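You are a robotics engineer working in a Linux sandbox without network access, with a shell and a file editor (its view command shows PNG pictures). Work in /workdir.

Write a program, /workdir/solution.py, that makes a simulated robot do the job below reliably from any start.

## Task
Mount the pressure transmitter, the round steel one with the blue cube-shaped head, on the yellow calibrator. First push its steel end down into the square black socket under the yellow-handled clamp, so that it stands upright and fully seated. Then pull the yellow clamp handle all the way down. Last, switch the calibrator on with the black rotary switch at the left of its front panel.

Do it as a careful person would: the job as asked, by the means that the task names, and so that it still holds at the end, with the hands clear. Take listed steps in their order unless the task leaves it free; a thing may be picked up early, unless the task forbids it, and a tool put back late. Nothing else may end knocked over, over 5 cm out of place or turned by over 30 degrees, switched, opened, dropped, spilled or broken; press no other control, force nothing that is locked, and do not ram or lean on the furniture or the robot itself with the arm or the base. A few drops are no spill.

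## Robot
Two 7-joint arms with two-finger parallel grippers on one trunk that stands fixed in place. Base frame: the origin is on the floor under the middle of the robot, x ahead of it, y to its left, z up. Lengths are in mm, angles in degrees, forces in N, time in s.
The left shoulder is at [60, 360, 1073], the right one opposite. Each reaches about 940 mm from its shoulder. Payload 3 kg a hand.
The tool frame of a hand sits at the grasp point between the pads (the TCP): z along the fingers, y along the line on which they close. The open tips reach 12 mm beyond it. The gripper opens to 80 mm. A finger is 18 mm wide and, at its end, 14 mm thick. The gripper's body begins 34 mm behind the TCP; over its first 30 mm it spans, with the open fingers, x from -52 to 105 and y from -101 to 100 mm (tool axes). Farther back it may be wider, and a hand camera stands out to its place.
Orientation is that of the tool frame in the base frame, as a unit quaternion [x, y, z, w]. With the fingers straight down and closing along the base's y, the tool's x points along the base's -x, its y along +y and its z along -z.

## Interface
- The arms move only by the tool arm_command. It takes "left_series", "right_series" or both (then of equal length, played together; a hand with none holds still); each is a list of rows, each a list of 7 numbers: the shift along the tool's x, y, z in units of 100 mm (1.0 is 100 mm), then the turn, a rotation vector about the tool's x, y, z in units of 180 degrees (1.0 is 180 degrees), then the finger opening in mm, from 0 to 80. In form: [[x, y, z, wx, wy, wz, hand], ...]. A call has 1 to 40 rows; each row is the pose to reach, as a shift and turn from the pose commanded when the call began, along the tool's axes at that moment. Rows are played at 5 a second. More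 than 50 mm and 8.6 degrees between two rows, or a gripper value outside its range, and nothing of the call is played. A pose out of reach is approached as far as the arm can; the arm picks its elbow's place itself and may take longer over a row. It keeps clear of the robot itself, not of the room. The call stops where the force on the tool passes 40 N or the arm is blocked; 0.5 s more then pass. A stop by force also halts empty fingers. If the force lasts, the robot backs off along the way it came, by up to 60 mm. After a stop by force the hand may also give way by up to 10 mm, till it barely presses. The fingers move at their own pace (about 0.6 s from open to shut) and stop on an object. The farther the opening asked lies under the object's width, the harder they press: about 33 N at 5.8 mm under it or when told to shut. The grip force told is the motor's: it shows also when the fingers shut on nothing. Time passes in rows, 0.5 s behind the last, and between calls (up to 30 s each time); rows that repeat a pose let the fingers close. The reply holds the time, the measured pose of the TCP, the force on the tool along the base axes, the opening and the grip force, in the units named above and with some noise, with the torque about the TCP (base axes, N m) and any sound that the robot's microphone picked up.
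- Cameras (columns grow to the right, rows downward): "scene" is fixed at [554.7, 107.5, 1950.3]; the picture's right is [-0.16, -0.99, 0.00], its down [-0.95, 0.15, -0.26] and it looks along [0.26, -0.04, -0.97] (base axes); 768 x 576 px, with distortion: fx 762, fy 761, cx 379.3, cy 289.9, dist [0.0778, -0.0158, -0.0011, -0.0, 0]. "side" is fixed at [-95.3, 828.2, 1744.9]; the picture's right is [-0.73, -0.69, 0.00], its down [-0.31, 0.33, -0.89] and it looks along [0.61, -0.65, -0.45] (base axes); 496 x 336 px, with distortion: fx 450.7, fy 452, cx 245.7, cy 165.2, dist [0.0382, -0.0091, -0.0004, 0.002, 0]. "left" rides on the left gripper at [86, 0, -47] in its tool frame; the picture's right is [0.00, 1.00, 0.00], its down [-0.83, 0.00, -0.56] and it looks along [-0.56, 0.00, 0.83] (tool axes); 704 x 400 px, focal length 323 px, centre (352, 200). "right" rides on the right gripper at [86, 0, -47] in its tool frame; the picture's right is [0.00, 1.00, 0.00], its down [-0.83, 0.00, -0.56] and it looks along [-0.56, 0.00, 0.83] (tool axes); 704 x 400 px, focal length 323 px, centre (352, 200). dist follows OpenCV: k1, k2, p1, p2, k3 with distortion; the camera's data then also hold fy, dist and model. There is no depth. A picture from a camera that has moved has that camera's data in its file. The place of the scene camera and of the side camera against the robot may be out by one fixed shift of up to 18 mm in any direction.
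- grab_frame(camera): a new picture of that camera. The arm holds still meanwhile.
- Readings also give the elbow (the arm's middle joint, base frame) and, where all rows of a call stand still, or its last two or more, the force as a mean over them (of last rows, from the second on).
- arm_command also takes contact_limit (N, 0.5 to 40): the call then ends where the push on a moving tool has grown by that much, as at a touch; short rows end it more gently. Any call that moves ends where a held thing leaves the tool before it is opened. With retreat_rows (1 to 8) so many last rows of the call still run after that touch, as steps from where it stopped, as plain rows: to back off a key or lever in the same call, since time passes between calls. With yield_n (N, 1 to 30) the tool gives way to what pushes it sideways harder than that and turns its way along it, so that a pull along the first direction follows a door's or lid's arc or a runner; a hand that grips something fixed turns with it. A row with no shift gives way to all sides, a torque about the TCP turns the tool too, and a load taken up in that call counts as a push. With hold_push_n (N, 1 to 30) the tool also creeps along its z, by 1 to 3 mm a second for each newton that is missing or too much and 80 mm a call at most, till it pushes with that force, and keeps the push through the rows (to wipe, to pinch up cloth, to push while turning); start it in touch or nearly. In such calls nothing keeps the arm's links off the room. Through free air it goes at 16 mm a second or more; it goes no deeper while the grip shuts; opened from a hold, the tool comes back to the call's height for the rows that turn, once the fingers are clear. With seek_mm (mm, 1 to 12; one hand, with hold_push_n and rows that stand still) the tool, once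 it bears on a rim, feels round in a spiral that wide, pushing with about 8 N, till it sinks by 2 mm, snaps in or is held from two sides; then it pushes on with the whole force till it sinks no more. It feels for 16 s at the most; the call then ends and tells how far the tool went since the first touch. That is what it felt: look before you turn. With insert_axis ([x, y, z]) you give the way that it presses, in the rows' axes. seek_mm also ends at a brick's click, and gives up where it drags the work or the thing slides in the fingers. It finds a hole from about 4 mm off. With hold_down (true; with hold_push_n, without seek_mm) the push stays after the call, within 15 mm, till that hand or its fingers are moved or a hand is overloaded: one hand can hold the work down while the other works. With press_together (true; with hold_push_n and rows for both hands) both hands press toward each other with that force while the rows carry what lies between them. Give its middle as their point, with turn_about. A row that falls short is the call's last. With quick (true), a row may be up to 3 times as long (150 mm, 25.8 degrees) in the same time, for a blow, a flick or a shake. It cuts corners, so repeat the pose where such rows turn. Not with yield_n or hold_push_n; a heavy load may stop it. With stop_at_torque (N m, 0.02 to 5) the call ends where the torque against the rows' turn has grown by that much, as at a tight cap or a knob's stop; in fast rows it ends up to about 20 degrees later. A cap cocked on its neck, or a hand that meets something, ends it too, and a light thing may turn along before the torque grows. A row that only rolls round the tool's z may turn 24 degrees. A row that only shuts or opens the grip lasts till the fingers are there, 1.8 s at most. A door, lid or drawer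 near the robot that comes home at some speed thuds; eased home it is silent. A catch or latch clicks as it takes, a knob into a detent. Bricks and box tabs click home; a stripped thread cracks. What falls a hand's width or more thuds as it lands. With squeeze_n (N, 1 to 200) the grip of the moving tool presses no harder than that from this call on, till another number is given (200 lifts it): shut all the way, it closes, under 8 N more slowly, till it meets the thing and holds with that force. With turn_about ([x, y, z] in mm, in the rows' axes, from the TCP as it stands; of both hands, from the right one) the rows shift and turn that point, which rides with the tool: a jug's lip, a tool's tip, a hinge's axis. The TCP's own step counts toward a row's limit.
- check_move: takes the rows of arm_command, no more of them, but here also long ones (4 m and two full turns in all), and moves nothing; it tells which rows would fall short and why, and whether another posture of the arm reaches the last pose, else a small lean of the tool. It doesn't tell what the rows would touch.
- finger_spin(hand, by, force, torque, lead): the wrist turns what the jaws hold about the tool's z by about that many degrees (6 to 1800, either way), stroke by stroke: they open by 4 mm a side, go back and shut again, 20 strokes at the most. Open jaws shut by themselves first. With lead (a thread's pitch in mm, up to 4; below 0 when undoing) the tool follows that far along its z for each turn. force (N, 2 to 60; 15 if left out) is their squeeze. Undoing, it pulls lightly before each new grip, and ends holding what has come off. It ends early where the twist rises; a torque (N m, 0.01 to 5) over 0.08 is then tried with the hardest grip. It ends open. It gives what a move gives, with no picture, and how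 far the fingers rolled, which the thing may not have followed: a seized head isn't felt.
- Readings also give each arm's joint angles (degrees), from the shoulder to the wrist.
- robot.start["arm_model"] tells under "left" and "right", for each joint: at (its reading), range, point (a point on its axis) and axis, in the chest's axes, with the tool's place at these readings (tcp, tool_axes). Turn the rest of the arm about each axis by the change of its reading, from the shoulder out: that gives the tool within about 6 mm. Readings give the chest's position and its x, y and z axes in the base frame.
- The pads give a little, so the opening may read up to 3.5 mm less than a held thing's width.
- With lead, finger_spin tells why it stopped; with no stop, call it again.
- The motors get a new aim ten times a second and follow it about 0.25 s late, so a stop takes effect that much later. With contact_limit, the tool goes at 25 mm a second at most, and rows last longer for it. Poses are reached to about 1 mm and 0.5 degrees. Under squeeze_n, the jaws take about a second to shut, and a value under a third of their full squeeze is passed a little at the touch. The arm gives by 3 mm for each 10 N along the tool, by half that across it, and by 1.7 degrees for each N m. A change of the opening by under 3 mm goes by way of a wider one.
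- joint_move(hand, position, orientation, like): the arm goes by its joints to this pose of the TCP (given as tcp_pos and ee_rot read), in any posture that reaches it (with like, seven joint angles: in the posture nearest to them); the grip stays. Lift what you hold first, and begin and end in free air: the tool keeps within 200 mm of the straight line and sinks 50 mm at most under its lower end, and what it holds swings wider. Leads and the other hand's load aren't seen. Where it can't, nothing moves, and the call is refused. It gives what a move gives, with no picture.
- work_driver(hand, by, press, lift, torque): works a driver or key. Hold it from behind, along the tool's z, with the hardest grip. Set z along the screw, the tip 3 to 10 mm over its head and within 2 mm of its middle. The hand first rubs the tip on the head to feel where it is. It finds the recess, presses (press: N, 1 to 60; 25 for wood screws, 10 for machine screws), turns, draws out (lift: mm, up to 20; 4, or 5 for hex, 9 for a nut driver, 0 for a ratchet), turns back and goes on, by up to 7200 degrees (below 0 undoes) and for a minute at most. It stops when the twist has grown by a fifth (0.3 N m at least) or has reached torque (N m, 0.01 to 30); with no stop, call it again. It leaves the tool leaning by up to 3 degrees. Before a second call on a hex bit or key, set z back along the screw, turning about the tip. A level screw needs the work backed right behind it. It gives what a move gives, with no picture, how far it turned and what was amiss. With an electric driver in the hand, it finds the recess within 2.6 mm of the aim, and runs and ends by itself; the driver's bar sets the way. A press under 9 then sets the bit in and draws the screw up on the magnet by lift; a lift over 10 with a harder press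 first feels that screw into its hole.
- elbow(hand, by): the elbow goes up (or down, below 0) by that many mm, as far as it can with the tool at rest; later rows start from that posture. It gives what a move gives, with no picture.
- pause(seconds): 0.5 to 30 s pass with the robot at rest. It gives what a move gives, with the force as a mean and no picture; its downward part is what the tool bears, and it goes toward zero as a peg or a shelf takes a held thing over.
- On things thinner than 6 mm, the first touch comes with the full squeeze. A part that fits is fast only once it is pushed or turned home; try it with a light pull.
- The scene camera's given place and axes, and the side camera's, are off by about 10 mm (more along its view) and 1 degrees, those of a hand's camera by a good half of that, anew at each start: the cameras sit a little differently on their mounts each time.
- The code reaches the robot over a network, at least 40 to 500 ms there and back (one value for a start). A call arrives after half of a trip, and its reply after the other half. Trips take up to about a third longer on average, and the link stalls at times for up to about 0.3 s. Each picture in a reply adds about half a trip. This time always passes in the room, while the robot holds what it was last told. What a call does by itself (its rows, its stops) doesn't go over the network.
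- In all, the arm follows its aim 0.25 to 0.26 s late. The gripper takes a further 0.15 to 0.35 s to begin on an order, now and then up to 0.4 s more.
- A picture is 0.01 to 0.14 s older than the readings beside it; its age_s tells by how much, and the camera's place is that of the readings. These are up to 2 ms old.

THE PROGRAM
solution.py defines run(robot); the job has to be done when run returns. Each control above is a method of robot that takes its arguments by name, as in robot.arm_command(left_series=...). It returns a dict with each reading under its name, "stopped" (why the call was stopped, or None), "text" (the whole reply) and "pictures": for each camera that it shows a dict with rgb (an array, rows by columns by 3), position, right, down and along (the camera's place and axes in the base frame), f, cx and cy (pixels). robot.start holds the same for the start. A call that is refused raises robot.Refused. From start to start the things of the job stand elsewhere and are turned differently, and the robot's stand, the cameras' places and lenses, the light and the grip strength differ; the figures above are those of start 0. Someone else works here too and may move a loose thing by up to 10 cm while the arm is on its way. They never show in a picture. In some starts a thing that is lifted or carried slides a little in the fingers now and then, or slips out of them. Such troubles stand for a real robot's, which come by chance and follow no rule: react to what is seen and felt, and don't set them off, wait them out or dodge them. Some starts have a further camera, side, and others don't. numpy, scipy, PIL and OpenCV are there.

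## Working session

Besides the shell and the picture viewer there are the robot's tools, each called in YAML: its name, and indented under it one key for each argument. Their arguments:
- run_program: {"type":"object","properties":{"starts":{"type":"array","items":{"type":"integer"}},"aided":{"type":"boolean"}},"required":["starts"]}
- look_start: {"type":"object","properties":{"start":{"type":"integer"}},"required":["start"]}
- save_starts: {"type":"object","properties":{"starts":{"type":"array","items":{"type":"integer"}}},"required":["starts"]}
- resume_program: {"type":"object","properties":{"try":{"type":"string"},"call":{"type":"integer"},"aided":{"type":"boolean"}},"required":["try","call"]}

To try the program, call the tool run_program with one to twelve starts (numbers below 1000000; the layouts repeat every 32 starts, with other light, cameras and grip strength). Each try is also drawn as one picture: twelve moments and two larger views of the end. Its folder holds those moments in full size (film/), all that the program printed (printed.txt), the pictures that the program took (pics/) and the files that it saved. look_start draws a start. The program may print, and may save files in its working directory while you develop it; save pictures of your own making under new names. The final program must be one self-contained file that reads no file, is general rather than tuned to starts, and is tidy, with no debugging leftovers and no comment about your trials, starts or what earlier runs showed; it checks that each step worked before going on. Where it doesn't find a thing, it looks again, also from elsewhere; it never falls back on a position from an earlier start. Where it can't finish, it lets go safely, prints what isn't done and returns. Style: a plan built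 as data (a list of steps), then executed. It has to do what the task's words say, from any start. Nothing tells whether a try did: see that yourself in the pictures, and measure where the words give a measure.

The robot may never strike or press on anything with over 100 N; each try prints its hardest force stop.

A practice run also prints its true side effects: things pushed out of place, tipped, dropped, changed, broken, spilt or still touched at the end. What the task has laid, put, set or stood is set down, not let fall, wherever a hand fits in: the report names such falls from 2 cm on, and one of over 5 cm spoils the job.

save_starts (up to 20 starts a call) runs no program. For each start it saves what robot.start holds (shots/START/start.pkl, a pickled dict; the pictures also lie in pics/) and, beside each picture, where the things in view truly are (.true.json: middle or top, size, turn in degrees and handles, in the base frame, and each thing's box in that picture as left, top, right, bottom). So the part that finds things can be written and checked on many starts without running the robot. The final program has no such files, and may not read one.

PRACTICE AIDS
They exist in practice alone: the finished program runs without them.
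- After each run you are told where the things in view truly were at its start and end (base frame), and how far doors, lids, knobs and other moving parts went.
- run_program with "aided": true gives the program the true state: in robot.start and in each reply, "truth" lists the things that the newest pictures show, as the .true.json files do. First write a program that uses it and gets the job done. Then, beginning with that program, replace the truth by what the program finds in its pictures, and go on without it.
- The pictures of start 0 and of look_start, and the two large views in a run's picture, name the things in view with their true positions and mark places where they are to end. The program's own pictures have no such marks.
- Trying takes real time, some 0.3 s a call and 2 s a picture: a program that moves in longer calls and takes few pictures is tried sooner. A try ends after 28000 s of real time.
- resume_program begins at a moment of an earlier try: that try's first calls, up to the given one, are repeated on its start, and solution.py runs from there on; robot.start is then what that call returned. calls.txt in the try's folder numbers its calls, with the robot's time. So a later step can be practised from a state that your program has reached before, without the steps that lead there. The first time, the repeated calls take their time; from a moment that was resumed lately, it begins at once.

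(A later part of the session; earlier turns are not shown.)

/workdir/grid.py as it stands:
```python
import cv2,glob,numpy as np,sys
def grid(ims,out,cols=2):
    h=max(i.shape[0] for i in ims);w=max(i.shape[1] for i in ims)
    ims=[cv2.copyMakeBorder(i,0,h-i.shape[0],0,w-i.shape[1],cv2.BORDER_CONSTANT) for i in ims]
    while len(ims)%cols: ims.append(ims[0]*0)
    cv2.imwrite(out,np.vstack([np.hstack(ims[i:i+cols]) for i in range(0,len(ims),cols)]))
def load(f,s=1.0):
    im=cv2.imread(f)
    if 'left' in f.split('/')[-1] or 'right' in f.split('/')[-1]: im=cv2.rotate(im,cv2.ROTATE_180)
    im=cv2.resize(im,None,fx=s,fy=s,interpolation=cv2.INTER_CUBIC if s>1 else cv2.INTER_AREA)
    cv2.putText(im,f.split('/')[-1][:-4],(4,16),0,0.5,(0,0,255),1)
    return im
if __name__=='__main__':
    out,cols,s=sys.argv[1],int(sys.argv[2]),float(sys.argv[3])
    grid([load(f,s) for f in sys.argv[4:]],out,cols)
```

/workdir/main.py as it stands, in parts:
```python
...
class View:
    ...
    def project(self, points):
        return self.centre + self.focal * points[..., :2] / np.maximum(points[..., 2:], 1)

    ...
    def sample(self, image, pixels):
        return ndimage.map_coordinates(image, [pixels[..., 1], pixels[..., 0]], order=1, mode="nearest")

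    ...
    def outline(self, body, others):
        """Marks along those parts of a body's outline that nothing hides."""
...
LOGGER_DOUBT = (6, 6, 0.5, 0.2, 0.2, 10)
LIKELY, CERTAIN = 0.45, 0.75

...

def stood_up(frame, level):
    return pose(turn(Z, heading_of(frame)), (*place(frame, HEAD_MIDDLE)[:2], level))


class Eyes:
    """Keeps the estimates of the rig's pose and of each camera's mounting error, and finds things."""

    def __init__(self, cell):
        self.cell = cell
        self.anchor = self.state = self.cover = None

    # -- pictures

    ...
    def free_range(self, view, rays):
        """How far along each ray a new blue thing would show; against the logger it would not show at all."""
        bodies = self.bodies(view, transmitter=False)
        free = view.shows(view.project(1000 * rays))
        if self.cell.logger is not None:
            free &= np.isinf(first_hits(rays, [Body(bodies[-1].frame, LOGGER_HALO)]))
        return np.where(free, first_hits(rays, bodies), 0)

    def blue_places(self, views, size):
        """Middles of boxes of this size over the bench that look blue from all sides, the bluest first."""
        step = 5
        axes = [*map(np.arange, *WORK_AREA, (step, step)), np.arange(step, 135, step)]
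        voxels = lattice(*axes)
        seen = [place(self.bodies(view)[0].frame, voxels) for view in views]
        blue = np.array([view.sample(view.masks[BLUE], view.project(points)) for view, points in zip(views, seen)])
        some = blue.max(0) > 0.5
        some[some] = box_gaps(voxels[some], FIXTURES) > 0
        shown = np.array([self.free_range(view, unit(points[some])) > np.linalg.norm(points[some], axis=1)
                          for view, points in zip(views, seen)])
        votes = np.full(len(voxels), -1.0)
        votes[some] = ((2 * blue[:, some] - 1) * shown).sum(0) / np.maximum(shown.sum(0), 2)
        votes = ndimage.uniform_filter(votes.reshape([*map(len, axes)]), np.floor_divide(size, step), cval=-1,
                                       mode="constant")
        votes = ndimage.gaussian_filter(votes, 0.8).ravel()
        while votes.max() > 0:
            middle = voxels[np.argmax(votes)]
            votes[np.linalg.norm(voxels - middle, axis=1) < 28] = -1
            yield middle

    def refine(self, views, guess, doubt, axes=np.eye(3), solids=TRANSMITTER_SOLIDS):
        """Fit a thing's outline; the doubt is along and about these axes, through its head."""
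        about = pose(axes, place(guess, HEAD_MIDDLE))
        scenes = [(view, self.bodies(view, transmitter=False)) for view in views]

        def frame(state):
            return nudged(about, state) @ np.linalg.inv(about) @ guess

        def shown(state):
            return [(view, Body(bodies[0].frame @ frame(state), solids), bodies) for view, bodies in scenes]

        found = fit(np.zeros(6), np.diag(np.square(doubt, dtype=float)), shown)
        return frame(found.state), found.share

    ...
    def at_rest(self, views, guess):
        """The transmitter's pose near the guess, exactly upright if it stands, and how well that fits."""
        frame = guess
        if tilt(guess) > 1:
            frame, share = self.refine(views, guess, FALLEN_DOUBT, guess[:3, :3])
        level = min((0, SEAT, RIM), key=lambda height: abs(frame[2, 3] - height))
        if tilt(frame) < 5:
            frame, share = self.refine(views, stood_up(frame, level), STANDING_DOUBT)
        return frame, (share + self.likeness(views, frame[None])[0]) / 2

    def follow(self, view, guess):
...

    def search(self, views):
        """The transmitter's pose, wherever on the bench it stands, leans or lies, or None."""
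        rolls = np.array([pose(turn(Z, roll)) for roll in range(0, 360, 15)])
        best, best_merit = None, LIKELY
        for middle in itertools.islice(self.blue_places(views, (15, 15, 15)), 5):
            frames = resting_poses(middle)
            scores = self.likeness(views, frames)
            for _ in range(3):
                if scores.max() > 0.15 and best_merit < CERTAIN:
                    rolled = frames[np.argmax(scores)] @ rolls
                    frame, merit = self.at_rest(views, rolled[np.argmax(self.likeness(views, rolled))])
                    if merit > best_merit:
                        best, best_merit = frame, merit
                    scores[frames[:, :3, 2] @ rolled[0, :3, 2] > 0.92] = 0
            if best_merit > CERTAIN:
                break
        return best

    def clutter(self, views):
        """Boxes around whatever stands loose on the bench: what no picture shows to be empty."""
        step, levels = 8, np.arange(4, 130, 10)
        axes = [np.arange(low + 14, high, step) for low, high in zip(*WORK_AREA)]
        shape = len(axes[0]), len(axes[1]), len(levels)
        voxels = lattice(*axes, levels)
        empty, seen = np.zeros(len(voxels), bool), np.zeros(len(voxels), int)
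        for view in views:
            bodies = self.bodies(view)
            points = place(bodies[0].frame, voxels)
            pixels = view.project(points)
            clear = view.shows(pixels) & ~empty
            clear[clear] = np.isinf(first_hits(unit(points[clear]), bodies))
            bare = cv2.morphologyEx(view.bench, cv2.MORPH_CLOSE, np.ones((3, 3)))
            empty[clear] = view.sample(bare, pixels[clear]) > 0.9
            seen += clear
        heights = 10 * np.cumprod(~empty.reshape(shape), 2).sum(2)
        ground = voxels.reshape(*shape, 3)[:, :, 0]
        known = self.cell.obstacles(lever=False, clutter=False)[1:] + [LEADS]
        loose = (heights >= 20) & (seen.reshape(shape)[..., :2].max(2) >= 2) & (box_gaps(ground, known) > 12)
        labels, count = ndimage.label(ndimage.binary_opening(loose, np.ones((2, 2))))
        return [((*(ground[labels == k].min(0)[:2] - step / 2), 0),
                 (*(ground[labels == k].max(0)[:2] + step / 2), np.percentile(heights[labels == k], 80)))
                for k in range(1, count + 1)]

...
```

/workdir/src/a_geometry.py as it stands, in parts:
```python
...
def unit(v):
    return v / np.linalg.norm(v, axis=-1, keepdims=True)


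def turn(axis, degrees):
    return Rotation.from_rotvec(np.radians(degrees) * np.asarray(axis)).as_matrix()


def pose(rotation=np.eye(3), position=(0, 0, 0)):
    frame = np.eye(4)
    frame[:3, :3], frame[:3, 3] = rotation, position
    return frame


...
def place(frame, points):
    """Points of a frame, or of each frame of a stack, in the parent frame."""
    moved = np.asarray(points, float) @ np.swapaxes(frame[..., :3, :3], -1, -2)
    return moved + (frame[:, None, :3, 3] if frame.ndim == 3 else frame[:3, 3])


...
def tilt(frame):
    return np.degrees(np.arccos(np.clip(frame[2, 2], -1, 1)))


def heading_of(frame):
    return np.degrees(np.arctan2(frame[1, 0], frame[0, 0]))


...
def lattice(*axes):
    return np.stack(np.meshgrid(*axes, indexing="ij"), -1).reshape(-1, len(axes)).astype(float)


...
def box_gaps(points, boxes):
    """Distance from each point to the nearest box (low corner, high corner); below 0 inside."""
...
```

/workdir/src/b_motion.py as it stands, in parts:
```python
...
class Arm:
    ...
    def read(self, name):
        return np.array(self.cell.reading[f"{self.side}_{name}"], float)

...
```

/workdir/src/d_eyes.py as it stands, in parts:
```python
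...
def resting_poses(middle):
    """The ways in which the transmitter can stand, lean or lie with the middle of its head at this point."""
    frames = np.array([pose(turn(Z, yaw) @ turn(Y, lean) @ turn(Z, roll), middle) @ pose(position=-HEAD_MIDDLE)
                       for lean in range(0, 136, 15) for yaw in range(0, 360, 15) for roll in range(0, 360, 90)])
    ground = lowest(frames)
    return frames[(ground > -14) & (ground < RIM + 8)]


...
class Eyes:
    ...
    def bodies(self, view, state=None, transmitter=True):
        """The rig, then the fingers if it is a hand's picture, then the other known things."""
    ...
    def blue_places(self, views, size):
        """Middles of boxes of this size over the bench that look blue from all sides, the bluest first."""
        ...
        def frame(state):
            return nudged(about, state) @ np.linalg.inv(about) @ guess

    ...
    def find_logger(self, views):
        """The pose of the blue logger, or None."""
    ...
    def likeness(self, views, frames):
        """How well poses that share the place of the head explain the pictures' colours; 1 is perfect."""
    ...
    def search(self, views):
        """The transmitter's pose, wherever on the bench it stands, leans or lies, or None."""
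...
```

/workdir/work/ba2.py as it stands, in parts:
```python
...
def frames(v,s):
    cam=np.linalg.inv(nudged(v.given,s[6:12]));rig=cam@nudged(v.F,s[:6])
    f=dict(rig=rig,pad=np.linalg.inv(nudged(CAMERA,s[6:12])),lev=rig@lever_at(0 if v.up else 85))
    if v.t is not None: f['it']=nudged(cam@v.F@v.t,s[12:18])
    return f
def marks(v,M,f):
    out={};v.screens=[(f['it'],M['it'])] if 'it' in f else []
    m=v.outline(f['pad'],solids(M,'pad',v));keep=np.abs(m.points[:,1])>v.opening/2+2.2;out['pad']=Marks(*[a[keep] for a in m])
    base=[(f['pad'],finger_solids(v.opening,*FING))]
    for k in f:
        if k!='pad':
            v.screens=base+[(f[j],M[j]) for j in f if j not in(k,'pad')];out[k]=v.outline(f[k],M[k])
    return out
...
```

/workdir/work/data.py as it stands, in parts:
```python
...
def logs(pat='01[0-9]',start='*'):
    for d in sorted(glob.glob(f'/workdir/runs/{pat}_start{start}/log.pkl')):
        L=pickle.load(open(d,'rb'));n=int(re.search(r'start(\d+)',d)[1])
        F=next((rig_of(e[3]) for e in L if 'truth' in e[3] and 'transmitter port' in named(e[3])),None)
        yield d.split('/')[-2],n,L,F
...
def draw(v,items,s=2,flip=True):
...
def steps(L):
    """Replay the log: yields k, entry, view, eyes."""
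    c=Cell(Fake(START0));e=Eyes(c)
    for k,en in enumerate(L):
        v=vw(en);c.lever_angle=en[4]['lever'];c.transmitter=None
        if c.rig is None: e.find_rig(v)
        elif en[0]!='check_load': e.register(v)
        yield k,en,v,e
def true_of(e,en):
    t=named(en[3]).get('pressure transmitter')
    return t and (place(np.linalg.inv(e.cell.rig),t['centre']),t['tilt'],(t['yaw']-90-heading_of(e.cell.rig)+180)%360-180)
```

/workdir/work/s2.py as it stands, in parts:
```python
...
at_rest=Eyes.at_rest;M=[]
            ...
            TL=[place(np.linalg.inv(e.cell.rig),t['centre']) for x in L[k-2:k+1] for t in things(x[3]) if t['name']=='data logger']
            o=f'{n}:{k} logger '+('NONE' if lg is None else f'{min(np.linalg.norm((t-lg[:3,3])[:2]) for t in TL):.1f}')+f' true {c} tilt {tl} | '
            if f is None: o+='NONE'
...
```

```bash
cd /workdir && python - <<'E'
def sub(f,a,b):
    s=open(f).read();assert s.count(a)==1,(f,a,s.count(a));open(f,'w').write(s.replace(a,b))
sub('src/d_eyes.py',"    return frames[(ground > -14) & (ground < RIM + 8)]","    unrest = np.abs(ground - RIM / 2)\n    return frames[unrest < max(RIM / 2 + 12, unrest.min() + 1)]")
sub('work/s2.py',"min(np.linalg.norm((t-lg[:3,3])[:2]) for t in TL)","min([np.linalg.norm((t-lg[:3,3])[:2]) for t in TL]+[99])")
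E
cat > work/s3.py <<'E'
from data import *
name,n,L,F=next(logs(sys.argv[1],sys.argv[2]));K=int(sys.argv[3]);views=[]
for k,en,v,e in steps(L[:K+1]): views.append(v)
V=views[-3:];e.cell.logger=e.find_logger(V);print(e.cell.logger,true_of(e,L[K]))
for m in itertools.islice(e.blue_places(V,(15,15,15)),6):
    fr=resting_poses(m);s=e.likeness(V,fr);b=fr[s.argmax()];print(m,s.max().round(2),tilt(b).round(),[e.likeness([v],b[None])[0].round(2) for v in V])
f=e.search(V);ims=[]
for v in V:
    bs=e.bodies(v,transmitter=False);marks=[] if f is None else [v.outline(Body(bs[0].frame@f,TRANSMITTER_SOLIDS),bs)]
    if e.cell.logger is not None: marks.append(v.outline(bs[-1],bs[:-1]))
    im=draw(v,marks,1.5 if v.fingers else 1.04);ims.append(im)
    m=cv2.resize(np.uint8(np.dstack([v.masks[BLUE],v.bench*.4,v.masks[BLACK]*.6])*255),im.shape[1::-1]);ims.append(cv2.rotate(m,cv2.ROTATE_180) if v.fingers else m)
grid(ims,'/workdir/work/a.png',2)
E
python work/s3.py 015 105 8
```

```text
[[   1.     0.    -0.  -101.2]
 [  -0.     1.     0.  -240.9]
 [   0.    -0.     1.     0.1]
 [   0.     0.     0.     1. ]] (array([-199.2,    8.4,   48.6]), 0, np.float64(-125.08324374263391))
[-195.    5.   85.] 0.2 30.0 [np.float64(0.34), np.float64(-0.05), np.float64(0.0)]
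[-205.   -5.   60.] 0.29 90.0 [np.float64(0.36), np.float64(-0.08), np.float64(0.01)]
[-215.  -15.   25.] 0.37 120.0 [np.float64(0.37), np.float64(0.0), np.float64(0.0)]
[-205.   10.   35.] 0.04 120.0 [np.float64(0.04), np.float64(0.0), np.float64(0.0)]
```

View /workdir/work/a.png

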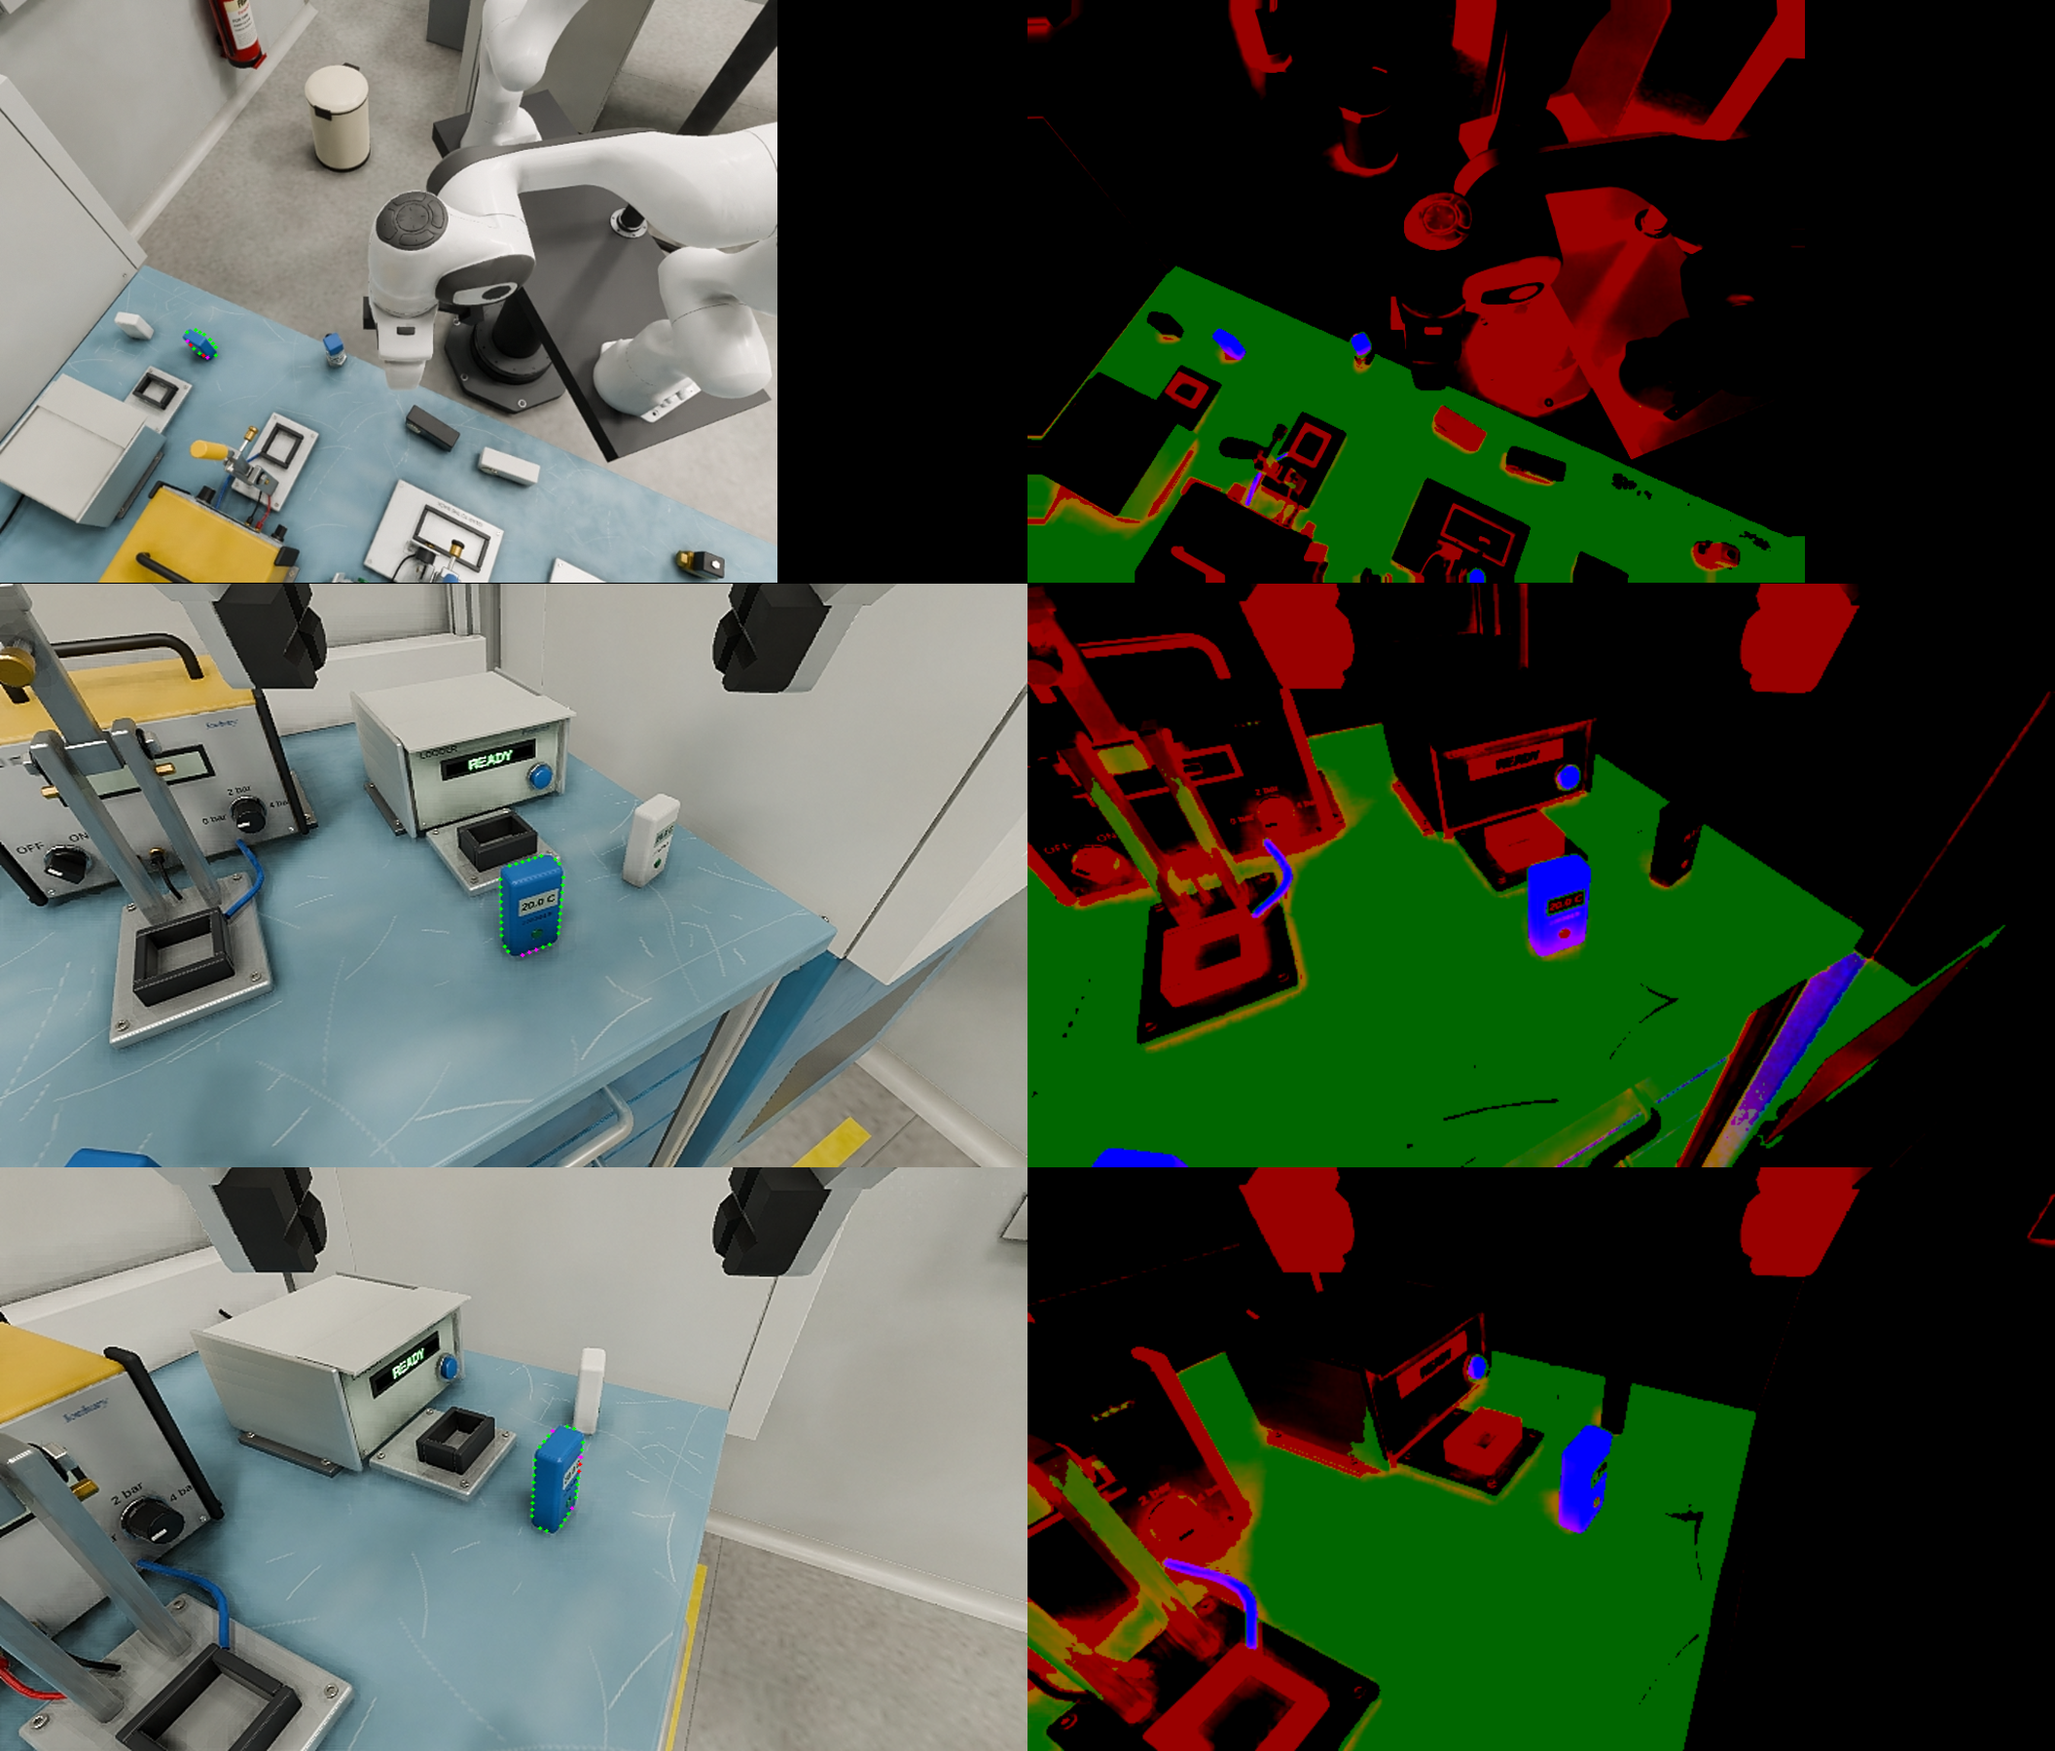

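```bash
cd /workdir && export OMP_NUM_THREADS=1 OPENBLAS_NUM_THREADS=1; (timeout 560 python work/s2.py 016 > work/o1.txt 2>&1 &  timeout 560 python work/s2.py 015 > work/o2.txt 2>&1; wait); cat work/o1.txt work/o2.txt | tr -s ' ' | cut -c1-170
```

```text
100:5 logger 99.0 true [-203.2 203.6 49.3] tilt 0 | err [ 0.6 -0.4 -1.3] tilt 0 dyaw -1 [0.74, 0.58, 0.49] 0.2+3.3s
100:11 logger 0.9 true [-81. 13.7 48.4] tilt 0 | err [ 0.1 0.1 -0. ] tilt 0 dyaw -0 [0.64, 0.74, 0.47, 0.28, 0.18, 0.21] 0.2+3.5s
101:5 logger 1.4 true [-33.2 78. 50.3] tilt 0 | err [-0.6 0.5 -1.9] tilt 0 dyaw 1 [0.78] 0.2+0.8s
101:11 logger 0.9 true [-32.4 141.1 20.3] tilt 90 | err [-1.3 0.4 0.6] tilt 91 roll 81 [0.65, 0.34, 0.74, 0.67, 0.13] 0.2+2.3s
102:5 logger 0.5 true [-99.4 -52.4 48.9] tilt 0 | err [-1. -0.5 0.1] tilt 0 dyaw 0 [0.77] 0.2+0.9s
102:11 logger 0.9 true [-94.5 -33. 48.4] tilt 0 | err [ 0.3 -0.4 0.5] tilt 0 dyaw 1 [0.76] 0.2+0.9s
103:5 logger 0.4 true [ -4.3 -69.8 48.6] tilt 0 | err [-6. 15. 6.1] tilt 23 dyaw -176 [0.5, 0.5, 0.54, 0.35, 0.25, 0.3] 0.2+3.3s
103:12 logger 0.4 true [-15.6 -96.3 20.3] tilt 90 | err [-0.5 0.2 0.2] tilt 89 roll 1 [0.88] 0.3+0.8s
103:15 logger 0.5 true [-15.7 -96.3 20.5] tilt 90 | err [-0.4 0.2 0.3] tilt 89 roll 1 [0.87] 0.2+0.6s
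104:5 logger 0.9 true [-48.8 85.1 50.1] tilt 0 | err [ 0.9 1. -1.6] tilt 0 dyaw -1 [0.81] 0.2+0.7s
104:11 logger 0.7 true [-21.7 -67.5 35.5] tilt 116 | err [ 0.1 -0.4 0.4] tilt 115 roll -66 [0.65, 0.34, 0.75] 0.2+0.9s
104:14 logger 0.7 true [-21.6 -67.6 35.7] tilt 116 | err [-0. -0.4 0.3] tilt 115 roll -65 [0.61, 0.34, 0.75] 0.2+2.7s
107:5 logger 0.4 true [-42.2 -80.8 50.6] tilt 0 | err [ 0.6 0.6 -2.3] tilt 0 dyaw -1 [0.79] 0.2+0.8s
107:11 logger 0.8 true [-39.8 85.2 20.6] tilt 90 | err [1.2 1.6 0.9] tilt 86 roll -62 [0.59, 0.28] 0.2+2.6s
107:14 logger 0.7 true [-39.6 85.1 20.8] tilt 90 | err [2.1 2. 1. ] tilt 83 roll -65 [0.55] 0.2+2.6s
108:5 logger 1.3 true [ 43.9 114.3 50.1] tilt 0 | err [-0.4 0.8 -1.6] tilt 0 dyaw -0 [0.74, 0.54, 0.76] 0.2+1.0s
108:11 logger 1.7 true [30.7 80.2 49.6] tilt 0 | err [-0.7 0.9 -1.1] tilt 0 dyaw 0 [0.77] 0.3+0.8s
108:18 logger 0.9 true [-99.1 -53.6 20.4] tilt 90 | NONE [] 0.2+3.0s
108:21 logger 0.9 true [-99.4 -53.6 20.6] tilt 90 | err [-1.4 -0.4 0.7] tilt 87 roll -67 [0.68] 0.2+2.7s
110:5 logger 1.5 true [ 41. 177.2 47.7] tilt 0 | err [ 0.5 -1.2 0.7] tilt 0 dyaw -0 [0.75, 0.5, 0.41] 0.3+2.5s
110:11 logger 1.2 true [ -6.5 102.9 47.5] tilt 0 | err [ 0.9 -1.2 0.8] tilt 0 dyaw 0 [0.76] 0.3+0.8s
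111:5 logger 99.0 true [-99.9 60.3 49.4] tilt 0 | err [ 0.7 0. -1.2] tilt 0 dyaw 4 [0.58, 0.7, 0.42] 0.2+2.7s
111:11 logger 99.0 true [-117.2 44.6 19.3] tilt 90 | NONE [] 0.2+0.6s
111:14 logger 1.3 true [-117.2 44.5 19.4] tilt 90 | NONE [0.27] 0.3+1.2s
113:5 logger 2.6 true [-72. 10.9 48.2] tilt 0 | err [ 1.4 -0.5 -0.1] tilt 0 dyaw 2 [0.76] 0.3+0.9s
113:11 logger 2.8 true [-20.9 6.8 80. ] tilt 0 | err [ 0.3 -0.1 0.7] tilt 0 dyaw -1 [0.79] 0.3+0.5s
113:14 logger 1.5 true [-21. 6.7 80.1] tilt 0 | err [ 1. -0.7 0.1] tilt 0 dyaw 2 [0.52, 0.53, 0.74, 0.29, 0.26, 0.31, 0.85] 0.2+2.8s
114:5 logger 99.0 true [-200.5 -0.7 48.2] tilt 0 | err [ 0.7 -1.3 0.1] tilt 0 dyaw 3 [0.71, 0.57, 0.51] 0.3+3.0s
114:11 logger 0.9 true [-122.5 44.5 19.4] tilt 90 | err [-0.3 -0.8 0.4] tilt 90 roll 104 [0.82] 0.2+0.6s
115:5 logger 0.7 true [ 7.4 -70.3 48.6] tilt 0 | err [ 0.9 -0. -0.4] tilt 0 dyaw 1 [0.74, 0.64, 0.6, 0.32, 0.29, 0.47, 0.54, 0.3] 0.3+3.6s
115:11 logger 1.2 true [ -18.8 -130.3 19.9] tilt 90 | err [ 0.4 -2. 0.2] tilt 86 roll 3 [0.7, 0.37, 0.31, 0.4, 0.45, 0.4, 0.49, 0.45] 0.3+3.9s
115:14 logger 1.3 true [ -18.8 -130.5 20.2] tilt 90 | err [ 0.2 -1.1 0.6] tilt 87 roll 2 [0.69, 0.34, 0.32, 0.47, 0.44, 0.41, 0.38, 0.45] 0.3+3.6s
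104:5 logger 0.9 true [-48.9 85.2 50.3] tilt 0 | err [ 1.1 0.9 -1.8] tilt 0 dyaw -1 [0.8] 0.3+1.1s
105:5 logger 1.4 true [-199.2 8.8 48.9] tilt 0 | err [-0.1 -0. -0.5] tilt 0 dyaw -0 [0.84] 0.2+0.9s
105:8 logger 0.9 true [-199.2 8.4 48.6] tilt 0 | NONE [0.25, 0.44, 0.22, 0.19, 0.17, 0.23, 0.33, 0.2] 0.3+3.2s
105:14 logger 0.4 true [-143.6 -61.8 20.7] tilt 90 | err [ 0.7 -0.7 -0.3] tilt 91 roll -0 [0.74] 0.2+3.1s
106:5 logger 0.6 true [-105.3 100.8 48.3] tilt 0 | err [ 0.7 0.1 -0.3] tilt 0 dyaw -1 [0.79] 0.2+0.7s
106:11 logger 0.6 true [-77.3 76.9 48. ] tilt 0 | err [ 0.4 -0.1 0.2] tilt 0 dyaw -2 [0.61, 0.86] 0.4+1.0s
106:14 logger 0.4 true [-77.3 76.9 48.1] tilt 0 | err [ 0.1 -0.3 0.4] tilt 0 dyaw -1 [0.84] 0.2+0.8s
107:5 logger 0.8 true [-42. -80.5 51. ] tilt 0 | err [ 0.3 0.5 -2.6] tilt 0 dyaw 0 [0.76] 0.2+0.9s
108:5 logger 0.5 true [ 43.8 114.6 50.2] tilt 0 | err [-0.2 0.5 -1.7] tilt 0 dyaw -0 [0.74, 0.77] 0.3+1.0s
109:5 logger NONE true [ 73.3 -154.3 50.9] tilt 0 | err [ 0.3 -0.1 -2.5] tilt 0 dyaw 1 [0.91] 0.4+0.9s
109:8 logger 0.4 true [ 73.2 -155.1 50.5] tilt 0 | err [ 0.6 0.7 -2.1] tilt 0 dyaw 0 [0.77] 0.2+1.0s
110:5 logger NONE true [ 41. 177.3 47.3] tilt 0 | err [ 0.3 -1.6 0.9] tilt 0 dyaw 0 [0.68, 0.73, 0.55, 0.1] 0.4+3.2s
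111:5 logger 99.0 true [-100.2 60.3 48.9] tilt 0 | err [ 0.6 -0.1 -0.6] tilt 0 dyaw -1 [0.68, 0.78] 0.2+0.9s
111:8 logger 2.5 true [-100.1 60.1 48.8] tilt 0 | err [ 0.7 1. -0.7] tilt 0 dyaw -2 [0.28, 0.69, 0.32, 0.46, 0.24, 0.53, 0.39, 0.45] 0.3+2.2s
112:5 logger 0.7 true [-88. -76.7 48.8] tilt 0 | err [ 1. -0.1 -0.4] tilt 0 dyaw 1 [0.8] 0.2+0.7s
112:10 logger 0.9 true [-124.2 -149.3 19.3] tilt 90 | NONE [] 0.2+2.0s
112:13 logger 0.8 true [-124.2 -149.2 19.4] tilt 90 | NONE [] 0.2+1.7s
113:5 logger 1.7 true [-72. 10.8 48.4] tilt 0 | err [ 1.7 -0.2 -0.1] tilt 0 dyaw -0 [0.77] 0.3+0.7s
114:5 logger 3.1 true [-200.8 -0.7 47.9] tilt 0 | err [ 1.3 -2. -0.1] tilt 0 dyaw -96 [0.7, 0.52, 0.45] 0.3+3.3s
115:5 logger 1.0 true [ 7.1 -70.2 48.6] tilt 0 | err [ 1. 0.2 -0.2] tilt 0 dyaw 1 [0.77] 0.3+0.9s
```

```bash
cd /workdir && python - <<'E'
def sub(f,a,b):
    s=open(f).read();assert s.count(a)==1,(f,a,s.count(a));open(f,'w').write(s.replace(a,b))
def between(f,a,b,new):
    s=open(f).read();i=s.index(a);j=s.index(b,i);open(f,'w').write(s[:i]+new+s[j:])
A,B,C,D,E=[f'src/{n}.py' for n in('a_geometry','b_motion','c_sight','d_eyes','e_job')]
between(D,'    def blue_places','    def refine','''    def blue_places(self, views, size):
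        """Middles of boxes of this size over the bench that look blue from all sides, the bluest first."""
        step = 5
        axes = [*map(np.arange, *WORK_AREA, (step, step)), np.arange(0, 135, step)]
        voxels = lattice(*axes)
        seen = [place(self.bodies(view)[0].frame, voxels) for view in views]
        some = np.any([view.sample(view.masks[BLUE], view.project(points)) > 0.5
                       for view, points in zip(views, seen)], 0)
        some[some] = box_gaps(voxels[some], FIXTURES) > 0
        total = count = 0
        for view, points in zip(views, seen):
            blue, black = (view.sample(mask, view.project(points[some])) for mask in view.masks[[BLUE, BLACK]])
            shown = self.free_range(view, unit(points[some])) > np.linalg.norm(points[some], axis=1)
            total, count = total + shown * (blue - 0.5 * (1 - blue) * (1 - black)), count + shown
        votes = np.zeros(len(voxels))
        votes[some] = np.maximum(total / np.maximum(count, 2), 0)
        votes = ndimage.uniform_filter(votes.reshape([*map(len, axes)]), np.divide(size, step).astype(int),
                                       mode="constant").ravel()
        while votes.max() > 0.08:
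            middle = voxels[np.argmax(votes)]
            votes[np.linalg.norm(voxels - middle, axis=1) < 28] = 0
            yield middle

''')
between(D,'    def search','    def clutter','''    def guesses(self, views):
        """Rough poses of the transmitter at each blue place: upright first, then the likeliest others."""
        rolls = np.array([pose(turn(Z, roll)) for roll in range(0, 360, 15)])
        for middle in itertools.islice(self.blue_places(views, (25, 25, 25)), 5):
            frames = resting_poses(middle)
            scores = self.likeness(views, frames)
            leads = [stood_up(frames[0])] if frames[0, 2, 2] > 0.99 else []
            while len(leads) < 4 and scores.max() > 0.1:
                leads.append(frames[np.argmax(scores)])
                scores[frames[:, :3, 2] @ leads[-1][:3, 2] > 0.92] = 0
            for rolled in (lead @ rolls for lead in leads):
                yield rolled[np.argmax(self.likeness(views, rolled))]

    def search(self, views):
        """The transmitter's pose, wherever on the bench it stands, leans or lies, or None."""
        best, best_merit = None, LIKELY
        for guess in self.guesses(views):
            frame, merit = self.at_rest(views, guess)
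            if merit > best_merit:
                best, best_merit = frame, merit
            if merit > CERTAIN:
                break
        return best

''')
between(D,'def stood_up','class Eyes','''def stood_up(frame):
    """The nearest pose in which the transmitter stands on the bench, in the socket or on its rim."""
    level = min((0, SEAT, RIM), key=lambda height: abs(frame[2, 3] - height))
    return pose(turn(Z, heading_of(frame)), (*place(frame, HEAD_MIDDLE)[:2], level))


''')
sub(D,'''        level = min((0, SEAT, RIM), key=lambda height: abs(frame[2, 3] - height))
        if tilt(frame) < 5:
            frame, share = self.refine(views, stood_up(frame, level), STANDING_DOUBT)''','''        if tilt(frame) < 5:
            frame, share = self.refine(views, stood_up(frame), STANDING_DOUBT)''')
sub(D,"0.45, 0.75","0.5, 0.72")
E
export OMP_NUM_THREADS=1 OPENBLAS_NUM_THREADS=1; python -c "import dev";(timeout 560 python work/s2.py 016 > work/o1.txt 2>&1 &  timeout 560 python work/s2.py 015 > work/o2.txt 2>&1; wait); cat work/o1.txt work/o2.txt | tr -s ' ' | sed 's/logger [0-9.]* //;s/true \[[^]]*\]//' | cut -c1-150
```

```text
Traceback (most recent call last):
 File "/workdir/work/s2.py", line 1, in <module>
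 from data import *
 File "/workdir/work/data.py", line 3, in <module>
 from dev import *
 File "/workdir/dev.py", line 4, in <module>
 np.set_printoptions(suppress=True,precision=1,linewidth=200)
 ^^
NameError: name 'np' is not defined
104:5  tilt 0 | err [ 1.2 0.9 -1.9] tilt 0 dyaw -1 [0.8] 0.3+0.9s
105:5  tilt 0 | err [-0.1 -0. -0.5] tilt 0 dyaw -0 [0.84] 0.3+1.0s
105:8  tilt 0 | NONE [0.4, 0.33, 0.18, 0.3, 0.18, 0.21, 0.27, 0.14, 0.09] 0.3+3.7s
105:14  tilt 90 | err [ 1.9 -2.1 -2.9] tilt 91 roll 3 [0.44, 0.74] 0.3+1.4s
106:5  tilt 0 | err [ 0.7 0.1 -0.3] tilt 0 dyaw -1 [0.79] 0.2+0.8s
106:11  tilt 0 | err [ 0.4 -0.1 0.2] tilt 0 dyaw -2 [0.86] 0.4+0.8s
106:14  tilt 0 | err [ 0.1 -0.3 0.4] tilt 0 dyaw -1 [0.84] 0.3+0.8s
107:5  tilt 0 | err [ 0.4 0.5 -2.6] tilt 0 dyaw -0 [0.75] 0.2+0.8s
108:5 logger NONE  tilt 0 | err [-0.4 0.7 -1.6] tilt 0 dyaw 91 [0.74] 0.4+0.9s
109:5 logger NONE  tilt 0 | err [ 0.6 -0.1 -2.6] tilt 0 dyaw -3 [0.91] 0.4+1.0s
109:8  tilt 0 | err [ 0.6 0.7 -2.1] tilt 0 dyaw 0 [0.77] 0.3+1.0s
110:5 logger NONE  tilt 0 | err [ 0.4 -1.6 0.9] tilt 0 dyaw 1 [0.72] 0.4+0.9s
111:5  tilt 0 | err [ 0.6 -0.1 -0.6] tilt 0 dyaw -1 [0.78] 0.3+0.9s
111:8  tilt 0 | err [ 0.6 0.9 -0.6] tilt 0 dyaw -3 [0.69, 0.18, 0.61, 0.5, 0.4, 0.4, 0.2, 0.18, 0.23, 0.23, 0.18, 0.15] 0.3+4.0s
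112:5  tilt 0 | err [ 1. -0.1 -0.4] tilt 0 dyaw 1 [0.8] 0.3+0.8s
112:10  tilt 90 | NONE [0.14] 0.2+2.4s
112:13  tilt 90 | NONE [] 0.3+2.5s
113:5  tilt 0 | err [ 1.7 -0.2 -0.1] tilt 0 dyaw -0 [0.77] 0.2+0.7s
114:5  tilt 0 | err [ 1.3 -2. -0.1] tilt 0 dyaw -96 [0.7, 0.7, 0.52, 0.45, 0.4, 0.39, 0.42, 0.35] 0.4+3.5s
115:5  tilt 0 | err [ 1. 0.2 -0.2] tilt 0 dyaw 1 [0.76] 0.3+0.9s
```

```bash
cd /workdir && cat > build.py <<'E'
import glob,os
text=''.join(open(f).read() for f in sorted(glob.glob('/workdir/src/[a-z]_*.py')))
if open('/workdir/main.py').read()!=text:
    open(f'/workdir/main{os.getpid()}.tmp','w').write(text);os.replace(f'/workdir/main{os.getpid()}.tmp','/workdir/main.py')
E
cat > work/ed.py <<'E'
def sub(f,a,b):
    s=open(f).read();assert s.count(a)==1,(f,a,s.count(a));open(f,'w').write(s.replace(a,b))
def between(f,a,b,new):
    s=open(f).read();assert s.count(a)==1,(f,a,s.count(a));i=s.index(a);j=s.index(b,i);open(f,'w').write(s[:i]+new+s[j:])
A,B,C,D,E=[f'/workdir/src/{n}.py' for n in('a_geometry','b_motion','c_sight','d_eyes','e_job')]
E
PYTHONPATH=work python - <<'E'
from ed import *
sub(D,'''        return frame, (share + self.likeness(views, frame[None])[0]) / 2
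''','''        quarters = frame @ ROLLS[::6]
        scores = self.likeness(views, quarters) - (0, 0.02, 0.02, 0.02)
        return quarters[np.argmax(scores)], (share + scores.max()) / 2
''')
sub(D,'''        rolls = np.array([pose(turn(Z, roll)) for roll in range(0, 360, 15)])
''','')
sub(D,"lead @ rolls","lead @ ROLLS")
sub(D,"LIKELY, CERTAIN","ROLLS = np.array([pose(turn(Z, roll)) for roll in range(0, 360, 15)])\nLIKELY, CERTAIN")
E
export OMP_NUM_THREADS=1 OPENBLAS_NUM_THREADS=1; python -c "import dev";(timeout 560 python work/s2.py 016 > work/o1.txt 2>&1 &  timeout 560 python work/s2.py 015 '1[01][489]' > work/o2.txt 2>&1; wait); cat work/o1.txt work/o2.txt | tr -s ' ' | sed 's/logger [0-9.]* //;s/true \[[^]]*\]//' | cut -c1-130; python work/s3.py 015 108 5 | tail -7; python -c "
import cv2;i=cv2.imread('/workdir/work/a.png');cv2.imwrite('/workdir/work/a.png',cv2.resize(i,None,fx=.55,fy=.55,interpolation=cv2.INTER_AREA))"
```

```text
100:5  tilt 0 | err [ 0.3 -0.3 -1.1] tilt 0 dyaw -1 [0.74] 0.3+1.2s
100:11  tilt 0 | err [ 0.1 0.1 -0. ] tilt 0 dyaw -0 [0.74] 0.3+0.9s
101:5  tilt 0 | err [-0.6 0.5 -1.9] tilt 0 dyaw 1 [0.78] 0.3+1.0s
101:11  tilt 90 | err [-1.3 0.4 0.6] tilt 91 roll 81 [0.65, 0.34, 0.74] 0.2+1.0s
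102:5  tilt 0 | err [-1. -0.5 0.1] tilt 0 dyaw 0 [0.77] 0.2+0.8s
102:11  tilt 0 | err [ 0.3 -0.4 0.5] tilt 0 dyaw 1 [0.76] 0.3+0.9s
103:5  tilt 0 | err [ 0.6 0.4 -0.3] tilt 0 dyaw 1 [0.79] 0.3+0.9s
103:12  tilt 90 | err [-0.4 0.1 -0.1] tilt 89 roll 1 [0.88] 0.4+0.8s
103:15  tilt 90 | err [-0.2 0.2 0. ] tilt 90 roll 1 [0.87] 0.3+0.7s
104:5  tilt 0 | err [ 1. 1. -1.7] tilt 0 dyaw 0 [0.81] 0.3+0.7s
104:11  tilt 116 | err [ 0.1 -0.7 -0.9] tilt 113 roll -85 [0.81] 0.3+0.6s
104:14  tilt 116 | err [-0.1 -0.6 -0.9] tilt 113 roll -85 [0.82] 0.3+0.7s
107:5  tilt 0 | err [ 0.6 0.6 -2.3] tilt 0 dyaw -1 [0.78] 0.3+0.8s
107:11  tilt 90 | err [ 1.3 1.7 -0.3] tilt 89 roll -64 [0.64, 0.28] 0.3+2.7s
107:14  tilt 90 | err [ 1.1 1.8 -0.7] tilt 89 roll -64 [0.64] 0.3+2.7s
108:5  tilt 0 | err [-0.5 1. -1.5] tilt 0 dyaw 1 [0.75] 0.3+0.8s
108:11  tilt 0 | err [-0.7 0.9 -1.1] tilt 0 dyaw 0 [0.77] 0.3+0.9s
108:18  tilt 90 | err [-1.6 -0.8 1.5] tilt 84 roll 32 [0.65] 0.3+2.7s
108:21  tilt 90 | err [-1.4 -0.4 0.7] tilt 87 roll -67 [0.68] 0.3+2.9s
110:5  tilt 0 | err [ 0.5 -1.2 0.7] tilt 0 dyaw -0 [0.75] 0.3+0.8s
110:11  tilt 0 | err [ 0.9 -1. 0.9] tilt 0 dyaw 2 [0.75] 0.3+0.8s
111:5  tilt 0 | err [ 0.7 0. -1.2] tilt 0 dyaw 4 [0.7, 0.58, 0.7, 0.42, 0.23, 0.24, 0.21, 0.21, 0.05, 0.34, 0.16] 0.3+4.3s
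111:11  tilt 90 | err [ 0.3 -0.8 -0.6] tilt 92 roll -164 [0.64, 0.24, 0.5] 0.3+3.1s
111:14  tilt 90 | err [-1.1 -0.7 1. ] tilt 89 roll -165 [0.78] 0.3+0.9s
113:5  tilt 0 | err [ 1.6 -0.5 -0.2] tilt 0 dyaw -0 [0.77] 0.3+0.9s
113:11  tilt 0 | err [ 0.3 -0.1 0.7] tilt 0 dyaw -1 [0.79] 0.3+0.6s
113:14  tilt 0 | err [ 1. -0.9 -0. ] tilt 0 dyaw -2 [0.85] 0.3+0.6s
114:5  tilt 0 | err [ 0.7 -1.3 0.1] tilt 0 dyaw 3 [0.71, 0.71, 0.57, 0.51, 0.09] 0.4+3.5s
114:11  tilt 90 | err [ 0. -1.2 -0.5] tilt 91 roll 108 [0.84] 0.2+0.7s
115:5  tilt 0 | err [ 0.9 -0. -0.4] tilt 0 dyaw 1 [0.74] 0.3+1.0s
115:11  tilt 90 | err [ 1.3 -1.5 -1.9] tilt 91 roll -2 [0.7, 0.37, 0.31, 0.31, 0.17, 0.75] 0.3+2.3s
115:14  tilt 90 | err [ 1. -0.9 -1.7] tilt 91 roll -2 [0.61, 0.36, 0.29, 0.29, 0.75] 0.3+2.3s
104:5  tilt 0 | err [ 1.2 0.9 -1.9] tilt 0 dyaw -1 [0.8] 0.3+1.1s
108:5 logger NONE  tilt 0 | err [-0.4 0.7 -1.6] tilt 0 dyaw 1 [0.75] 0.4+1.1s
109:5 logger NONE  tilt 0 | err [ 0.6 -0.1 -2.6] tilt 0 dyaw -3 [0.91] 0.4+1.1s
109:8  tilt 0 | err [ 0.6 0.7 -2.1] tilt 0 dyaw 0 [0.77] 0.2+0.9s
114:5  tilt 0 | err [ 1.3 -2. -0.1] tilt 0 dyaw -6 [0.72, 0.72, 0.52, 0.45, 0.4, 0.39, 0.43, 0.35] 0.4+3.4s
None (array([ 43.8, 114.6,  50.2]), 0, np.float64(-62.99998879168271))
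[ 40. 115.  70.] 0.29 0.0 [np.float64(0.47), np.float64(0.27), np.float64(0.12)]
[ 40. 115. 100.] 0.28 0.0 [np.float64(0.29), np.float64(0.23), np.float64(0.3)]
[ 55. 115.  45.] -0.16 90.0 [np.float64(-0.2), np.float64(-0.2), np.float64(-0.09)]
[125. -50.  25.] -0.02 90.0 [np.float64(-0.13), np.float64(0.02), np.float64(0.09)]
[100. -65.   5.] -0.2 135.0 [np.float64(-0.04), np.float64(-0.2), np.float64(-0.33)]
[ 70. -55.  10.] -0.22 90.0 [np.float64(-0.07), np.float64(-0.2), np.float64(-0.21)]
```

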